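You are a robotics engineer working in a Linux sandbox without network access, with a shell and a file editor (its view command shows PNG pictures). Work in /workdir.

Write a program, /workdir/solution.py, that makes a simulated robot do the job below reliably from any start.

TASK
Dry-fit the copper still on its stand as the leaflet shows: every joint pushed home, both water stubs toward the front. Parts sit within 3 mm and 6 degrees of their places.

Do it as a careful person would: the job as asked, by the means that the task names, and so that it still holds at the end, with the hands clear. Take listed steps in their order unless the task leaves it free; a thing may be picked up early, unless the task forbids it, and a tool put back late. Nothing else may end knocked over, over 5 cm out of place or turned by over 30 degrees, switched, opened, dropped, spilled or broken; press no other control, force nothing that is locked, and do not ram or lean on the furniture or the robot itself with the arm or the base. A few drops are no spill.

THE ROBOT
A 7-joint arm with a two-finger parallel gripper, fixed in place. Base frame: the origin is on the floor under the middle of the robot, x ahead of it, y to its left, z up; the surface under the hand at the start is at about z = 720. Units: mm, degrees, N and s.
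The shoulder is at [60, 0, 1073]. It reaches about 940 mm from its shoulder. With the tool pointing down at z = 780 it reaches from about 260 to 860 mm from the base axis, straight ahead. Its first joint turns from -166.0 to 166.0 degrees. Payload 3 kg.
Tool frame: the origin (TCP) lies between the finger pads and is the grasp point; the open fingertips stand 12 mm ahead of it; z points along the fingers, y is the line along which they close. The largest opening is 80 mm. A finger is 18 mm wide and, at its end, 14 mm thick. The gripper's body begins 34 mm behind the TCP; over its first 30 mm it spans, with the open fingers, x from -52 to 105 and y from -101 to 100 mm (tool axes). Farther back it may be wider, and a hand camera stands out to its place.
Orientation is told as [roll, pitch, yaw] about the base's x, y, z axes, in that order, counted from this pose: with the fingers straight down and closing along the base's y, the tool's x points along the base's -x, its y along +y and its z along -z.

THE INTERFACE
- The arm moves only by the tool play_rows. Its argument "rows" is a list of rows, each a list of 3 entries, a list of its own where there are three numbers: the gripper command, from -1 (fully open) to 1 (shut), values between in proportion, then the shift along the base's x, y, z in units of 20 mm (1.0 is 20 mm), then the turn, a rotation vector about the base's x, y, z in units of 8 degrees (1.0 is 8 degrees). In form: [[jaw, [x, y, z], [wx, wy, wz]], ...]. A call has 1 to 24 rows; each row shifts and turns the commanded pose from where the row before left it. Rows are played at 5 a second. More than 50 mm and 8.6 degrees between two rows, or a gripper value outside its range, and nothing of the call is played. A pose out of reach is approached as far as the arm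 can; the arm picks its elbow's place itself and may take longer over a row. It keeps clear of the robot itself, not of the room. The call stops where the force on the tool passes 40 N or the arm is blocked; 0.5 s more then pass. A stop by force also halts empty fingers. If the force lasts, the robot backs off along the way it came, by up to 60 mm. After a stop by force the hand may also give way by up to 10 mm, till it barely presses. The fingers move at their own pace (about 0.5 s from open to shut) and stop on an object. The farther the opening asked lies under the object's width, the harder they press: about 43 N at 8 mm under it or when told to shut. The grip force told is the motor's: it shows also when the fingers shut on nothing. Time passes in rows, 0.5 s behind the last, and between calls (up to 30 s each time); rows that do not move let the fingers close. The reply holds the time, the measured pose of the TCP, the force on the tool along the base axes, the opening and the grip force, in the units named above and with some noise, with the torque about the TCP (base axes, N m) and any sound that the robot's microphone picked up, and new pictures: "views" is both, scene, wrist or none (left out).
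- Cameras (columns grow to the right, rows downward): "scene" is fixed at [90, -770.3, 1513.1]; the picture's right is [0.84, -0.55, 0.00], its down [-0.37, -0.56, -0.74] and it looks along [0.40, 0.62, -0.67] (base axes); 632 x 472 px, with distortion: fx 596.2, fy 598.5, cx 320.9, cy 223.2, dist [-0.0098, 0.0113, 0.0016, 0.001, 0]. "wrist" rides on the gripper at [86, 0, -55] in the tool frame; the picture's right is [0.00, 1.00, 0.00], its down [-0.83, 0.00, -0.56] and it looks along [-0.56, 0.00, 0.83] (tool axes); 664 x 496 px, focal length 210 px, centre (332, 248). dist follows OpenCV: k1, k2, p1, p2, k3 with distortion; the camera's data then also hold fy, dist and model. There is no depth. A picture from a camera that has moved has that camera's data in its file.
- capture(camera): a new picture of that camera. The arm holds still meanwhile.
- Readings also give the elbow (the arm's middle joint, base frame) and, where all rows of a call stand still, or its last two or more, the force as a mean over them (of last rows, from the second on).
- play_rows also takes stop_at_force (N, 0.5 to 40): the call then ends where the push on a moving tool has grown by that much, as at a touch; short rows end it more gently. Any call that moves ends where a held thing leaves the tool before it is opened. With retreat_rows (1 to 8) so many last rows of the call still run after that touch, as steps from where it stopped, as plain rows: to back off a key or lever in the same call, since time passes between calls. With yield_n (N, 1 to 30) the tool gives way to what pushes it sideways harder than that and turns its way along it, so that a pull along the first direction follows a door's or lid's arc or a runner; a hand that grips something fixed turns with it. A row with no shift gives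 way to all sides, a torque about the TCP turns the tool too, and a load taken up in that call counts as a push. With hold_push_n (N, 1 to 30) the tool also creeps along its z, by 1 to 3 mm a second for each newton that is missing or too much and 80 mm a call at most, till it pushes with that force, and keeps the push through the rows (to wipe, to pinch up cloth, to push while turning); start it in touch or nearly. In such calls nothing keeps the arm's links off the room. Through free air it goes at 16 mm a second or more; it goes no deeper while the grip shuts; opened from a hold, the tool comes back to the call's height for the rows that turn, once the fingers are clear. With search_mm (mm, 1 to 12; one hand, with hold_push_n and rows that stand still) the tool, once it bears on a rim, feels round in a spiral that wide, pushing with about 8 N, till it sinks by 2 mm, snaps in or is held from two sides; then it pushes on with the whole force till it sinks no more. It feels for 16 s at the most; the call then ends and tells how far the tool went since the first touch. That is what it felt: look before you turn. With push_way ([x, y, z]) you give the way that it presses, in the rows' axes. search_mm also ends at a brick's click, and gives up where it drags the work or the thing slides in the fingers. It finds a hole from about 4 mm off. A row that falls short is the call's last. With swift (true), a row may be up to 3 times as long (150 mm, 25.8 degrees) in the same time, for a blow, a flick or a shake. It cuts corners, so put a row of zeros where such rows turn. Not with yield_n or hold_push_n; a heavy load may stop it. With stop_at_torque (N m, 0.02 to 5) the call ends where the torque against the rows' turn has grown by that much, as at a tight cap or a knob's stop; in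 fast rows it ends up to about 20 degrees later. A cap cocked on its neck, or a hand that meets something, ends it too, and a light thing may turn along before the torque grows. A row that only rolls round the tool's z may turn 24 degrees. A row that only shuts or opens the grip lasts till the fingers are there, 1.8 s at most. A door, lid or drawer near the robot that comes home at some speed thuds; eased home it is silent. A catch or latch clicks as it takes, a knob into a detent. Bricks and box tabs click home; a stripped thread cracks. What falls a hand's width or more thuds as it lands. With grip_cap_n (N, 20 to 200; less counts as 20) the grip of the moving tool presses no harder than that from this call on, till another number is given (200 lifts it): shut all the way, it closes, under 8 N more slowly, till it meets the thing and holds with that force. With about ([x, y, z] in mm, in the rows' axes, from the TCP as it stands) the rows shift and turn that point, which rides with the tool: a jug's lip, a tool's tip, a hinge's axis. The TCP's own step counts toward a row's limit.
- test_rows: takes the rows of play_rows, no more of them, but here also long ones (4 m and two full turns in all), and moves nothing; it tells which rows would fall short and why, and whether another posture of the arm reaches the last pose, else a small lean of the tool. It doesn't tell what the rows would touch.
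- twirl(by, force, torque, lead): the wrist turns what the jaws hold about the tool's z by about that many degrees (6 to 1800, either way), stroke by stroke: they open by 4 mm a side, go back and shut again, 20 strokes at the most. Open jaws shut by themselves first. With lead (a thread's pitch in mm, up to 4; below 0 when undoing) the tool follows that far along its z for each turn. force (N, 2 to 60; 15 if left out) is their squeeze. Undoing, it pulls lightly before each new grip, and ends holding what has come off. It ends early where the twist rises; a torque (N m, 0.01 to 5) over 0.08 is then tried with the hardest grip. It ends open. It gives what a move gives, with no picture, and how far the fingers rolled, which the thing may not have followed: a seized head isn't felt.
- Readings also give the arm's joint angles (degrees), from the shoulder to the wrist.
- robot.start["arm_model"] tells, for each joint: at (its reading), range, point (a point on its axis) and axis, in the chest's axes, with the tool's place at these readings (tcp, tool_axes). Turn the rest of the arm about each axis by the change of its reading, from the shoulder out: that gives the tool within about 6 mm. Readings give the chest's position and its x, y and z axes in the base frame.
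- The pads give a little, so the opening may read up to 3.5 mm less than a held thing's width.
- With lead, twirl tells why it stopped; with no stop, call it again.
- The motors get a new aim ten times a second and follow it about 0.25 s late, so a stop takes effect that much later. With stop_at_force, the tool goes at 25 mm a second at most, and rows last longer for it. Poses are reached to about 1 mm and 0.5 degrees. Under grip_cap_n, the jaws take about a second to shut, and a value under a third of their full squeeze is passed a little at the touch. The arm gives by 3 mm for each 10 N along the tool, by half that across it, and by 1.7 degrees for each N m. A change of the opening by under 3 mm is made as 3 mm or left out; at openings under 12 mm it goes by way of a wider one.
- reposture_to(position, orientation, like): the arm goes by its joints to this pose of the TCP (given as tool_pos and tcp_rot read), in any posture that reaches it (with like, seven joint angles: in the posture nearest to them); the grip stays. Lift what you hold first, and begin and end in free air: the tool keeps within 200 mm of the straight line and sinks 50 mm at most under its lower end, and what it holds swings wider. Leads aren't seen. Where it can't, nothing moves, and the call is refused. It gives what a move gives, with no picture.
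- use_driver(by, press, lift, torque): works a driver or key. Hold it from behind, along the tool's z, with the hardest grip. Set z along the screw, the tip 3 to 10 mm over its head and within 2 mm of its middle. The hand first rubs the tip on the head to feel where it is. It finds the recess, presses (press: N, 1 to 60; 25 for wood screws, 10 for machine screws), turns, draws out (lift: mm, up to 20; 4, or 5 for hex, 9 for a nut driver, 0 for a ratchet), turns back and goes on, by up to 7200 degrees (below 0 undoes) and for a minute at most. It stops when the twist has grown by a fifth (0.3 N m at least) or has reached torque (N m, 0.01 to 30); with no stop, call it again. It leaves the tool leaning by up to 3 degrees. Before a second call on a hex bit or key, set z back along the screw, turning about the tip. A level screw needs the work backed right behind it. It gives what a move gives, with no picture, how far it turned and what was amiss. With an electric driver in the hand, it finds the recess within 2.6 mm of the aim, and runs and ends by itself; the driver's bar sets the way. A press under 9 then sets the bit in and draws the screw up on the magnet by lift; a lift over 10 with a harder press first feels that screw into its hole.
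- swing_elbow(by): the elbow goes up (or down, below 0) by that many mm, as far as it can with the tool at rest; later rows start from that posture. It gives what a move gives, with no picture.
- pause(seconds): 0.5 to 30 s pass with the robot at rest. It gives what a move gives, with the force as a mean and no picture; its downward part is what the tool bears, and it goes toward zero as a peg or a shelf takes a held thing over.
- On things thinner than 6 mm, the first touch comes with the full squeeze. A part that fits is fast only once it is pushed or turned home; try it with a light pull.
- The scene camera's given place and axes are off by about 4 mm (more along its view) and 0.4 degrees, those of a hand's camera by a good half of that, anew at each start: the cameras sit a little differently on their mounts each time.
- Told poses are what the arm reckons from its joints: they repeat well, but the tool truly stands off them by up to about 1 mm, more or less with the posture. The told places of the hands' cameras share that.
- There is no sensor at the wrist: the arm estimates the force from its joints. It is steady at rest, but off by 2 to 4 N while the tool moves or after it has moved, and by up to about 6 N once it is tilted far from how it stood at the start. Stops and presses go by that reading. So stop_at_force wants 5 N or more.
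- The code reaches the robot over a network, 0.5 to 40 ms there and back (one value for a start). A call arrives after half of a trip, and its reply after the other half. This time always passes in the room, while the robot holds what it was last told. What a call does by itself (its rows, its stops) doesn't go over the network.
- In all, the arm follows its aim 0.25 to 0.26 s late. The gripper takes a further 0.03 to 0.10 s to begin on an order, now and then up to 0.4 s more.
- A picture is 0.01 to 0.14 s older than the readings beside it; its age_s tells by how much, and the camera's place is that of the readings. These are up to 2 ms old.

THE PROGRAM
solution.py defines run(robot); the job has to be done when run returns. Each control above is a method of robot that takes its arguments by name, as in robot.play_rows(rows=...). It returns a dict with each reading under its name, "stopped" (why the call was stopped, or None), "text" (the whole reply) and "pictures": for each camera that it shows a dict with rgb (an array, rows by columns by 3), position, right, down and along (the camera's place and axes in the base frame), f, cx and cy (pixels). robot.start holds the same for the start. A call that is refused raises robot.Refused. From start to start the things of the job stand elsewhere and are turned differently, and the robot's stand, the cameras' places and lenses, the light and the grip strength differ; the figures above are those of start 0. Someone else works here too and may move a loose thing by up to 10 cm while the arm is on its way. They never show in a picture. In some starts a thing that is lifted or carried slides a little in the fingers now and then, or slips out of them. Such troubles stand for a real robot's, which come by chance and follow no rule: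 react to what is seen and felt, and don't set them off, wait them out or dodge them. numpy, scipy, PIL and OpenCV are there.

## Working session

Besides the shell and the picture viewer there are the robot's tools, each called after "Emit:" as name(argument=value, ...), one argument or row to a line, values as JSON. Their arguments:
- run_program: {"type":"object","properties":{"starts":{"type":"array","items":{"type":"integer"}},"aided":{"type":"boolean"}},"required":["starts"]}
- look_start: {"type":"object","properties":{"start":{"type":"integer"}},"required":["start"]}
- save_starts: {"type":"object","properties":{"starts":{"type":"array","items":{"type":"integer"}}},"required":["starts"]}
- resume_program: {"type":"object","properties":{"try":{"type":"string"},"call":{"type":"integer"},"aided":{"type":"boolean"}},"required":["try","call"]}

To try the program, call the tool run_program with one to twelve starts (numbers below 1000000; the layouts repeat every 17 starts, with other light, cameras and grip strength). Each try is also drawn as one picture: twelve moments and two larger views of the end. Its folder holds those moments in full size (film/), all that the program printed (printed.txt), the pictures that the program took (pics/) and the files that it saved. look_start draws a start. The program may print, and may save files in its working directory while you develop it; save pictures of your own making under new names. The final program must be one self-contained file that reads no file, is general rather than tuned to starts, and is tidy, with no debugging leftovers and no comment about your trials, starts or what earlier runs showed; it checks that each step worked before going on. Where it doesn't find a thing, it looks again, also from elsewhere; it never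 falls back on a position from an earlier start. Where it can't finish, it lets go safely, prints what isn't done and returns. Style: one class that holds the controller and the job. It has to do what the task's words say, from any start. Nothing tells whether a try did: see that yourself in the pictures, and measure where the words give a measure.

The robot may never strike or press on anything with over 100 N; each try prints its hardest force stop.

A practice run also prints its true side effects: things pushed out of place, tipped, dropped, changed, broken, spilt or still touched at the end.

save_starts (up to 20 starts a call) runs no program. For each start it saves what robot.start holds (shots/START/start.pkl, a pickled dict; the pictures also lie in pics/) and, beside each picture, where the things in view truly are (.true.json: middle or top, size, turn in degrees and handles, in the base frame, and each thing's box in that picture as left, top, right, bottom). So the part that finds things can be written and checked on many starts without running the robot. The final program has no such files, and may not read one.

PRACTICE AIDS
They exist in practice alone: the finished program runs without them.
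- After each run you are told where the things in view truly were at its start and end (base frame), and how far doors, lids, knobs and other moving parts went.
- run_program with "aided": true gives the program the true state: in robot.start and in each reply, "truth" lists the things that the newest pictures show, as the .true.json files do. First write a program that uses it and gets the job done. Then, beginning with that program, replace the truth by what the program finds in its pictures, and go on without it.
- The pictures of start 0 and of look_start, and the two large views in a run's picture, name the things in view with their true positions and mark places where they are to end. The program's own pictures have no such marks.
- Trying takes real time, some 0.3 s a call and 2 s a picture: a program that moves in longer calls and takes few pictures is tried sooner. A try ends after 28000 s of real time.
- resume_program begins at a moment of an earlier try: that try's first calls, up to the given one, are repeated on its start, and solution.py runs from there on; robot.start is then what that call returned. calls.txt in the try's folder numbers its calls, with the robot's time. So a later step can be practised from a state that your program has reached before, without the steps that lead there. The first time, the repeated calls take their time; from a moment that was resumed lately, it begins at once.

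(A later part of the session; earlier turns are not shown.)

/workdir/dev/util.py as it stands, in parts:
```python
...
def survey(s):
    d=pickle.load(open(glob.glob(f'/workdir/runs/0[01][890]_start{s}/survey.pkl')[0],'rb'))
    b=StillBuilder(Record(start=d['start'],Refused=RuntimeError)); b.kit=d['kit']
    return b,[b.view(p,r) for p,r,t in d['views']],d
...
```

View /workdir/start0/pics/000_scene.png

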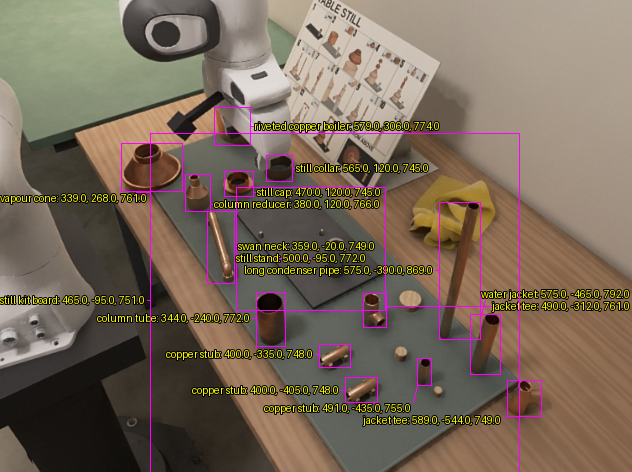

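View /workdir/dev/leaflet.png

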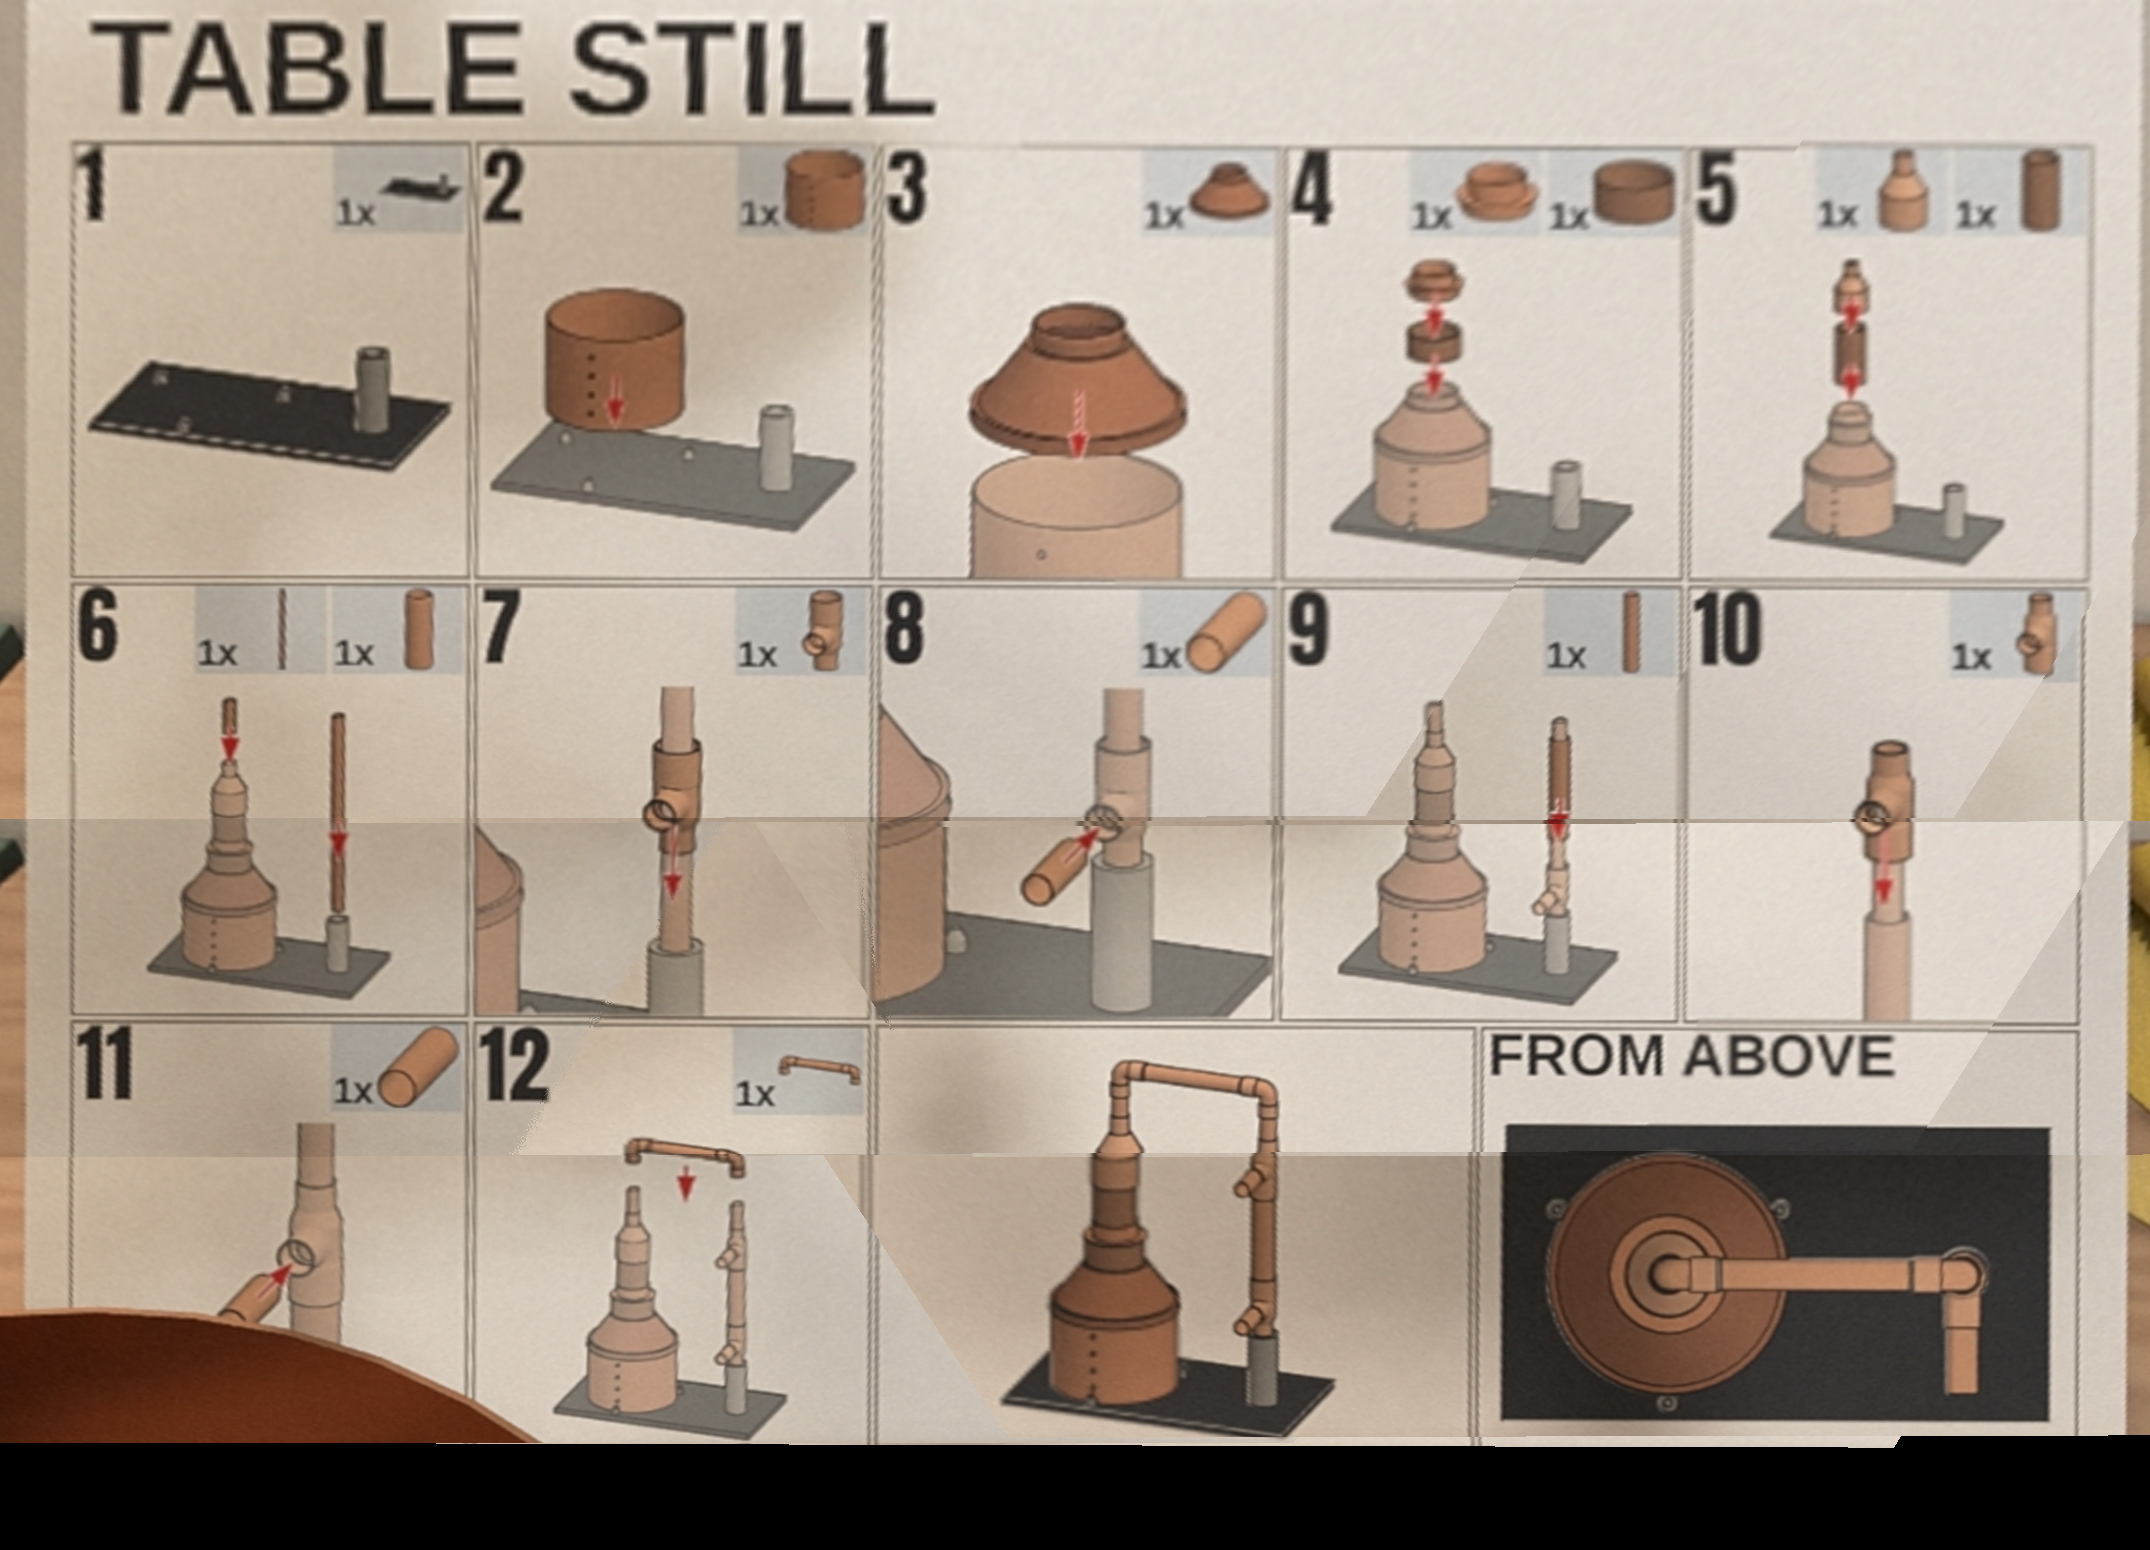

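```bash
cd /workdir; cat runs/006_start0/calls.txt | head -30; ls runs/006_start0; python3 - <<'E'
import pickle
d=pickle.load(open('/workdir/runs/008_start0/survey.pkl','rb'))
print(d['start'].keys()); print(d['start']['text'][:1500])
print(d['views'][0][0].keys())
E
cat runs/006_start0/printed.txt | head -60
```

```text
1 1.7 s play_rows
2 2.9 s play_rows
3 4.0 s play_rows
4 5.1 s play_rows
5 5.8 s play_rows
6 6.5 s play_rows
7 7.2 s play_rows
8 7.9 s play_rows
9 8.6 s play_rows
10 9.3 s play_rows
11 10.1 s play_rows
12 10.8 s play_rows
13 12.3 s play_rows
14 13.0 s play_rows
15 15.1 s play_rows
16 16.4 s play_rows
17 17.9 s play_rows
18 19.3 s play_rows
19 21.4 s play_rows
20 21.4 s capture
21 25.5 s play_rows
22 25.5 s capture
23 28.4 s play_rows
24 28.4 s capture
25 30.9 s play_rows
26 33.1 s play_rows
27 34.6 s play_rows
28 34.6 s capture
29 36.1 s play_rows
30 37.2 s play_rows
calls.txt
film
film.png
pics
pics.pkl
printed.txt
solution.py
dict_keys(['stopped', 'text', 't', 'tool_pos', 'tcp_rot', 'contact_force', 'moment', 'width', 'finger_force', 'joint angles', 'elbow', 'chest position', 'chest axes', 'truth', 'pictures', 'arm_model'])
t: 0.0
tool_pos: [395.0, -104.0, 1001.9]
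tcp_rot: [0.0, 0.0, 0.0]
contact_force: [0.0, 0.0, 0.0]
moment: [0.0, 0.0, 0.0]
width: 80.0
finger_force: 0.1
joint angles: [-15.7, -30.0, -1.6, 159.3, -1.0, 50.7, -16.4]
elbow: [-23.9, 21.2, 1388.0]
chest position: [0.1, 0.0, 1072.9]
chest axes: [[1.0, 0.0, 0.0], [0.0, 1.0, 0.0], [0.0, 0.0, 1.0]]
dict_keys(['position', 'right', 'down', 'along', 'f', 'cx', 'cy', 'age_s', 'rgb'])
a t=1.7 p=[449.9   0.4 949.9] r=[0.0, 0.0, 0.0] F=[0.45, -0.98, 0.58] M=[0.34, -0.2, 0.05] w=80.0 g=0.1 st=None []
still t=2.9 p=[449.9   0.3 950. ] r=[0.0, 0.0, 0.0] F=[0.13, -2.06, 1.13] M=[0.33, -0.2, 0.05] w=80.0 g=0.1 st=None []
still t=4.0 p=[449.9   0.3 950. ] r=[0.0, 0.0, 0.0] F=[0.12, -2.05, 1.11] M=[0.35, -0.21, 0.04] w=80.0 g=0.0 st=None []
still t=5.1 p=[449.9   0.3 950. ] r=[0.0, 0.0, 0.0] F=[0.09, -2.04, 1.08] M=[0.33, -0.21, 0.05] w=80.0 g=0.1 st=None []
[450.3   0.3 950.3] [-0.4  0.  -0.3]
[450.6   0.6 950.6] [-0.1 -0.2 -0.5]
[450.9   0.9 950.9] [0.3 0.4 0.2]
[451.2   1.2 951.2] [-0.   0.1 -0.1]
[450.9   0.9 950.9] [0.3 0.4 0.2]
[450.6   0.6 950.6] [ 0.4  0.1 -0.3]
[450.3   0.3 950.3] [ 0.2 -0.2  0.3]
[450.  -0. 950.] [ 0.7  0.1 -0.7]
at wall t=17.9 p=[579.4 246.4 805.3] r=[0.0, 0.0, 0.0] F=[-0.3, -1.47, -0.09] M=[0.14, -0.07, -0.14] w=29.8 g=0.1 st=None []
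shut t=19.3 p=[579.4 246.5 805.4] r=[0.1, -0.1, 0.0] F=[-0.06, -1.72, -0.48] M=[0.3, -0.06, -0.15] w=2.5 g=43.0 st=None []
lifted t=21.4 p=[579.3 245.8 855. ] r=[0.0, 0.1, 0.0] F=[1.01, -1.2, -2.71] M=[-0.05, 0.02, -0.06] w=2.5 g=42.7 st=None []
    TRUE riveted copper boiler [579.0, 305.0, 824.0] 149.0 0 [781.0, 867.0]
over t=25.5 p=[499.5 -99.9 859.7] r=[0.0, 0.1, 0.0] F=[-0.53, -0.06, -2.88] M=[-0.26, -0.07, -0.06] w=2.5 g=43.0 st=None []
    TRUE riveted copper boiler [499.0, -41.0, 828.0] 149.0 0 [785.0, 871.0]
down t=28.4 p=[500.2 -99.9 815.7] r=[0.2, 0.0, 0.0] F=[0.0, 0.2, -1.8] M=[-0.08, -0.18, 0.1] w=2.5 g=42.9 st=stopped in row 12: the force on the tool changed by as much as was asked; the commanded pose now lies on the row's line, as far along as the tool got ["stopped in row 12: the force on the tool changed by as much as was asked; the commanded pose now lies on the row's line, as far along as the tool got"]
    TRUE riveted copper boiler [500.0, -41.0, 785.0] 149.0 0 [742.0, 827.0]
push t=30.9 p=[500.2 -99.9 815.5] r=[0.3, -0.1, 0.1] F=[-3.89, 1.21, 10.73] M=[-0.01, -0.12, 0.11] w=2.5 g=42.7 st=None []
open t=33.1 p=[500.2 -99.9 815.7] r=[0.2, 0.0, 0.0] F=[-0.6, -0.01, 0.42] M=[0.03, -0.1, 0.05] w=29.5 g=0.1 st=None []
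    TRUE riveted copper boiler [500.0, -41.0, 784.0] 149.0 0 [742.0, 827.0]
cone at t=43.7 p=[337.8 268.  782.9] r=[-0.5, 0.1, -0.2] F=[-0.1, -1.6, 1.35] M=[0.29, -0.27, 0.05] w=80.0 g=0.2 st=None []
shut t=44.7 p=[340.  269.1 789.5] r=[-0.1, -0.2, -0.4] F=[-0.66, -2.66, 9.41] M=[0.3, -0.25, -0.1] w=58.8 g=42.7 st=stopped in row 2: the force on the tool passed its limit at 40 N (the readings are from after the stop); the commanded pose is now the measured one ['stops so far: 1, the hardest at 40 N', 'stopped in row 2: the force on the tool passed its limit at 40 N (the readings are from after the stop); the commanded pose is now the measured one']
lifted t=46.6 p=[339.7 268.3 829.1] r=[-0.4, -0.3, -0.4] F=[-0.7, -2.23, -0.87] M=[0.32, -0.14, -0.06] w=58.8 g=43.2 st=None ['stops so far: 1, the hardest at 40 N']
    TRUE vapour cone [340.0, 268.0, 801.0] 168.0 1 [771.0, 830.0]
over t=52.7 p=[500.2 -40.4 893.2] r=[-0.2, -0.1, -0.2] F=[0.83, -1.67, -0.48] M=[0.13, -0.05, -0.06] w=58.8 g=42.4 st=None ['stops so far: 1, the hardest at 40 N']
    TRUE vapour cone [501.0, -40.0, 864.0] 168.0 1 [835.0, 894.0]
touch t=54.4 p=[500.3 -40.4 880. ] r=[-0.3, -0.2, -0.2] F=[0.9, -0.9, -1.4] M=[0.29, -0.14, -0.21] w=52.5 g=43.3 st=stopped in row 6: the force on the tool changed by as much as was asked; the commanded pose now lies on the row's line, as far along as the tool got ['stops so far: 1, the hardest at 40 N', "stopped in row 6: the force on the tool changed by as much as was asked; the commanded pose now lies on the row's line, as far along as the tool got"]
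push8 t=56.9 p=[500.3 -40.4 878.7] r=[-0.2, -0.2, -0.2] F=[-1.59, -1.56, 6.25] M=[0.31, -0.18, -0.12] w=52.5 g=42.6 st=None ['stops so far: 1, the hardest at 40 N']
search t=73.6 p=[499.6 -43.6 878.9] r=[0.5, -0.3, -0.3] F=[-1.78, 0.07, 7.01] M=[0.61, -0.15, 0.29] w=52.5 g=43.6 st=None ['the tool went since the first touch: [-0.8, -3.2, 0.1]', 'stops so far: 1, the hardest at 40 N']
push t=76.1 p=[499.9 -42.4 878.2] r=[-0.1, -0.3, -0.6] F=[-6.96, 10.56, 22.3] M=[0.16, 0.01, -0.02] w=52.5 g=42.9 st=None ['stops so far: 1, the hardest at 40 N']
open t=78.8 p=[499.9 -42.2 878. ] r=[-0.1, -0.3, -0.6] F=[-1.09, -0.33, 0.61] M=[0.06, -0.21, -0.01] w=79.5 g=0.0 st=None ['stops so far: 1, the hardest at 40 N']
    TRUE riveted copper boiler [500.0, -41.0, 784.0] 158.0 0 [742.0, 827.0]
    TRUE vapour cone [500.0, -42.0, 848.0] 168.0 0 [819.0, 877.0]
collar at t=86.9 p=[564.6 116.3 744.3] r=[0.0, 0.0, -0.2] F=[-2.77, -1.45, 6.13] M=[0.02, -0.22, 0.12] w=79.5 g=0.0 st=None ['stops so far: 1, the hardest at 40 N']
shut t=88.2 p=[565.4 116.7 744.5] r=[0.0, -0.1, -0.3] F=[-0.44, -1.36, 4.64] M=[0.07, -0.35, -0.02] w=57.1 g=42.8 st=None ['stops so far: 1, the hardest at 40 N']
lifted t=90.1 p=[564.5 116.8 782.2] r=[0.0, 0.3, -0.3] F=[-0.99, -0.61, -0.51] M=[0.18, -0.29, -0.11] w=57.1 g=42.9 st=None ['stops so far: 1, the hardest at 40 N']
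    TRUE still collar [564.0, 117.0, 782.0] -90.0 0 [769.0, 796.0]
over t=94.1 p=[499.4 -43.6 897.4] r=[0.0, 0.3, -0.3] F=[-1.06, -0.33, 0.29] M=[0.05, -0.14, 0.03] w=57.1 g=42.8 st=None ['stops so far: 1, the hardest at 40 N']
    TRUE still collar [499.0, -43.0, 898.0] -90.0 0 [885.0, 911.0]
touch t=96.3 p=[499.3 -42.8 877.5] r=[0.0, 0.2, -0.3] F=[-1.3, 0.5, 1.9] M=[-0.13, -0.32, 0.06] w=57.1 g=43.4 st=stopped in row 8: the force on the tool changed by as much as was asked; the commanded pose now lies on the row's line, as far along as the tool got ['stops so far: 1, the hardest at 40 N', "stopped in row 8: the force on the tool changed by as much as was asked; the commanded pose now lies on the row's line, as far along as the tool got"]
push8 t=98.8 p=[499.4 -42.8 877.5] r=[0.0, 0.2, -0.3] F=[-2.2, 1.58, 7.45] M=[-0.1, -0.3, 0.06] w=57.1 g=42.9 st=None ['stops so far: 1, the hardest at 40 N']
search t=115.6 p=[499.7 -38.3 877.5] r=[0.0, 0.0, -1.9] F=[-0.04, 0.17, 8.3] M=[-0.01, -0.17, -0.08] w=57.1 g=42.9 st=None ['the tool went since the first touch: [0.1, 4.6, -0.1]', 'stops so far: 1, the hardest at 40 N']
push t=118.1 p=[499.9 -38.4 877.4] r=[0.0, -0.2, -1.9] F=[-4.63, -0.73, 23.64] M=[0.0, -0.13, -0.09] w=57.1 g=43.2 st=None ['stops so far: 1, the hardest at 40 N']
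open t=120.3 p=[499.7 -38.4 877.4] r=[0.0, -0.2, -2.0] F=[-0.47, -1.46, 0.37] M=[0.02, -0.29, -0.03] w=80.0 g=0.0 st=None ['stops so far: 1, the hardest at 40 N']
    TRUE riveted copper boiler [499.0, -39.0, 784.0] 165.0 0 [742.0, 827.0]
    TRUE still collar [499.0, -38.0, 878.0] -92.0 0 [865.0, 891.0]
cap at t=127.1 p=[475.  121.3 858.6] r=[-0.4, -0.1, -0.4] F=[0.6, -1.8, 5.0] M=[0.17, -0.05, -0.15] w=80.0 g=0.7 st=stopped in row 3: the force on the tool passed its limit at 52 N (the readings are from after the stop); the commanded pose is now the measured one ['stops so far: 3, the hardest at 52 N', 'stopped in row 3: the force on the tool passed its limit at 52 N (the readings are from after the stop); the commanded pose is now the measured one']
shut t=128.4 p=[477.2 119.  868.8] r=[1.2, -0.8, -0.3] F=[-1.42, -7.73, 24.18] M=[0.93, -0.06, -0.04] w=63.1 g=40.6 st=None ['stops so far: 3, the hardest at 52 N']
lifted t=130.4 p=[473.7 120.9 897.2] r=[-0.1, -0.1, -0.3] F=[-0.49, -1.27, -1.24] M=[0.14, -0.05, 0.03] w=56.9 g=43.1 st=None ['stops so far: 3, the hardest at 52 N']
    TRUE still cap [487.0, 211.0, 748.0] -102.0 5 [731.0, 764.0]
over t=133.9 p=[499.1 -40.5 925.2] r=[0.1, -0.1, -0.2] F=[-0.25, -1.63, -0.02] M=[0.21, -0.16, 0.03] w=56.9 g=43.0 st=None ['stops so far: 3, the hardest at 52 N']
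    TRUE still cap [487.0, 211.0, 748.0] -102.0 5 [731.0, 764.0]
touch t=137.5 p=[499.  -40.5 879.9] r=[0.1, -0.1, -0.2] F=[-1.4, -0.5, -0.5] M=[0.01, -0.27, -0.1] w=56.9 g=42.6 st=None ['stops so far: 3, the hardest at 52 N']
push8 t=140.0 p=[498.9 -40.  857.2] r=[0.0, -0.1, -0.1] F=[-0.32, -1.14, 0.71] M=[0.06, -0.06, 0.19] w=56.9 g=42.8 st=None ['stops so far: 3, the hardest at 52 N']
search t=152.5 p=[498.5 -40.2 776.8] r=[0.1, -0.1, -0.2] F=[0.02, -1.0, 0.6] M=[0.07, -0.01, 0.19] w=56.9 g=42.8 st=None ['stops so far: 3, the hardest at 52 N']
push t=155.0 p=[499.3 -40.6 754.3] r=[0.0, 0.0, 0.0] F=[-2.54, -0.99, 13.73] M=[0.05, 0.26, 0.25] w=56.9 g=43.3 st=None ['stops so far: 3, the hardest at 52 N']
open t=157.4 p=[499.2 -40.6 754.4] r=[0.0, 0.1, -0.1] F=[-0.37, -1.41, 1.04] M=[0.05, -0.23, 0.07] w=80.0 g=0.1 st=None ['stops so far: 3, the hardest at 52 N']
```

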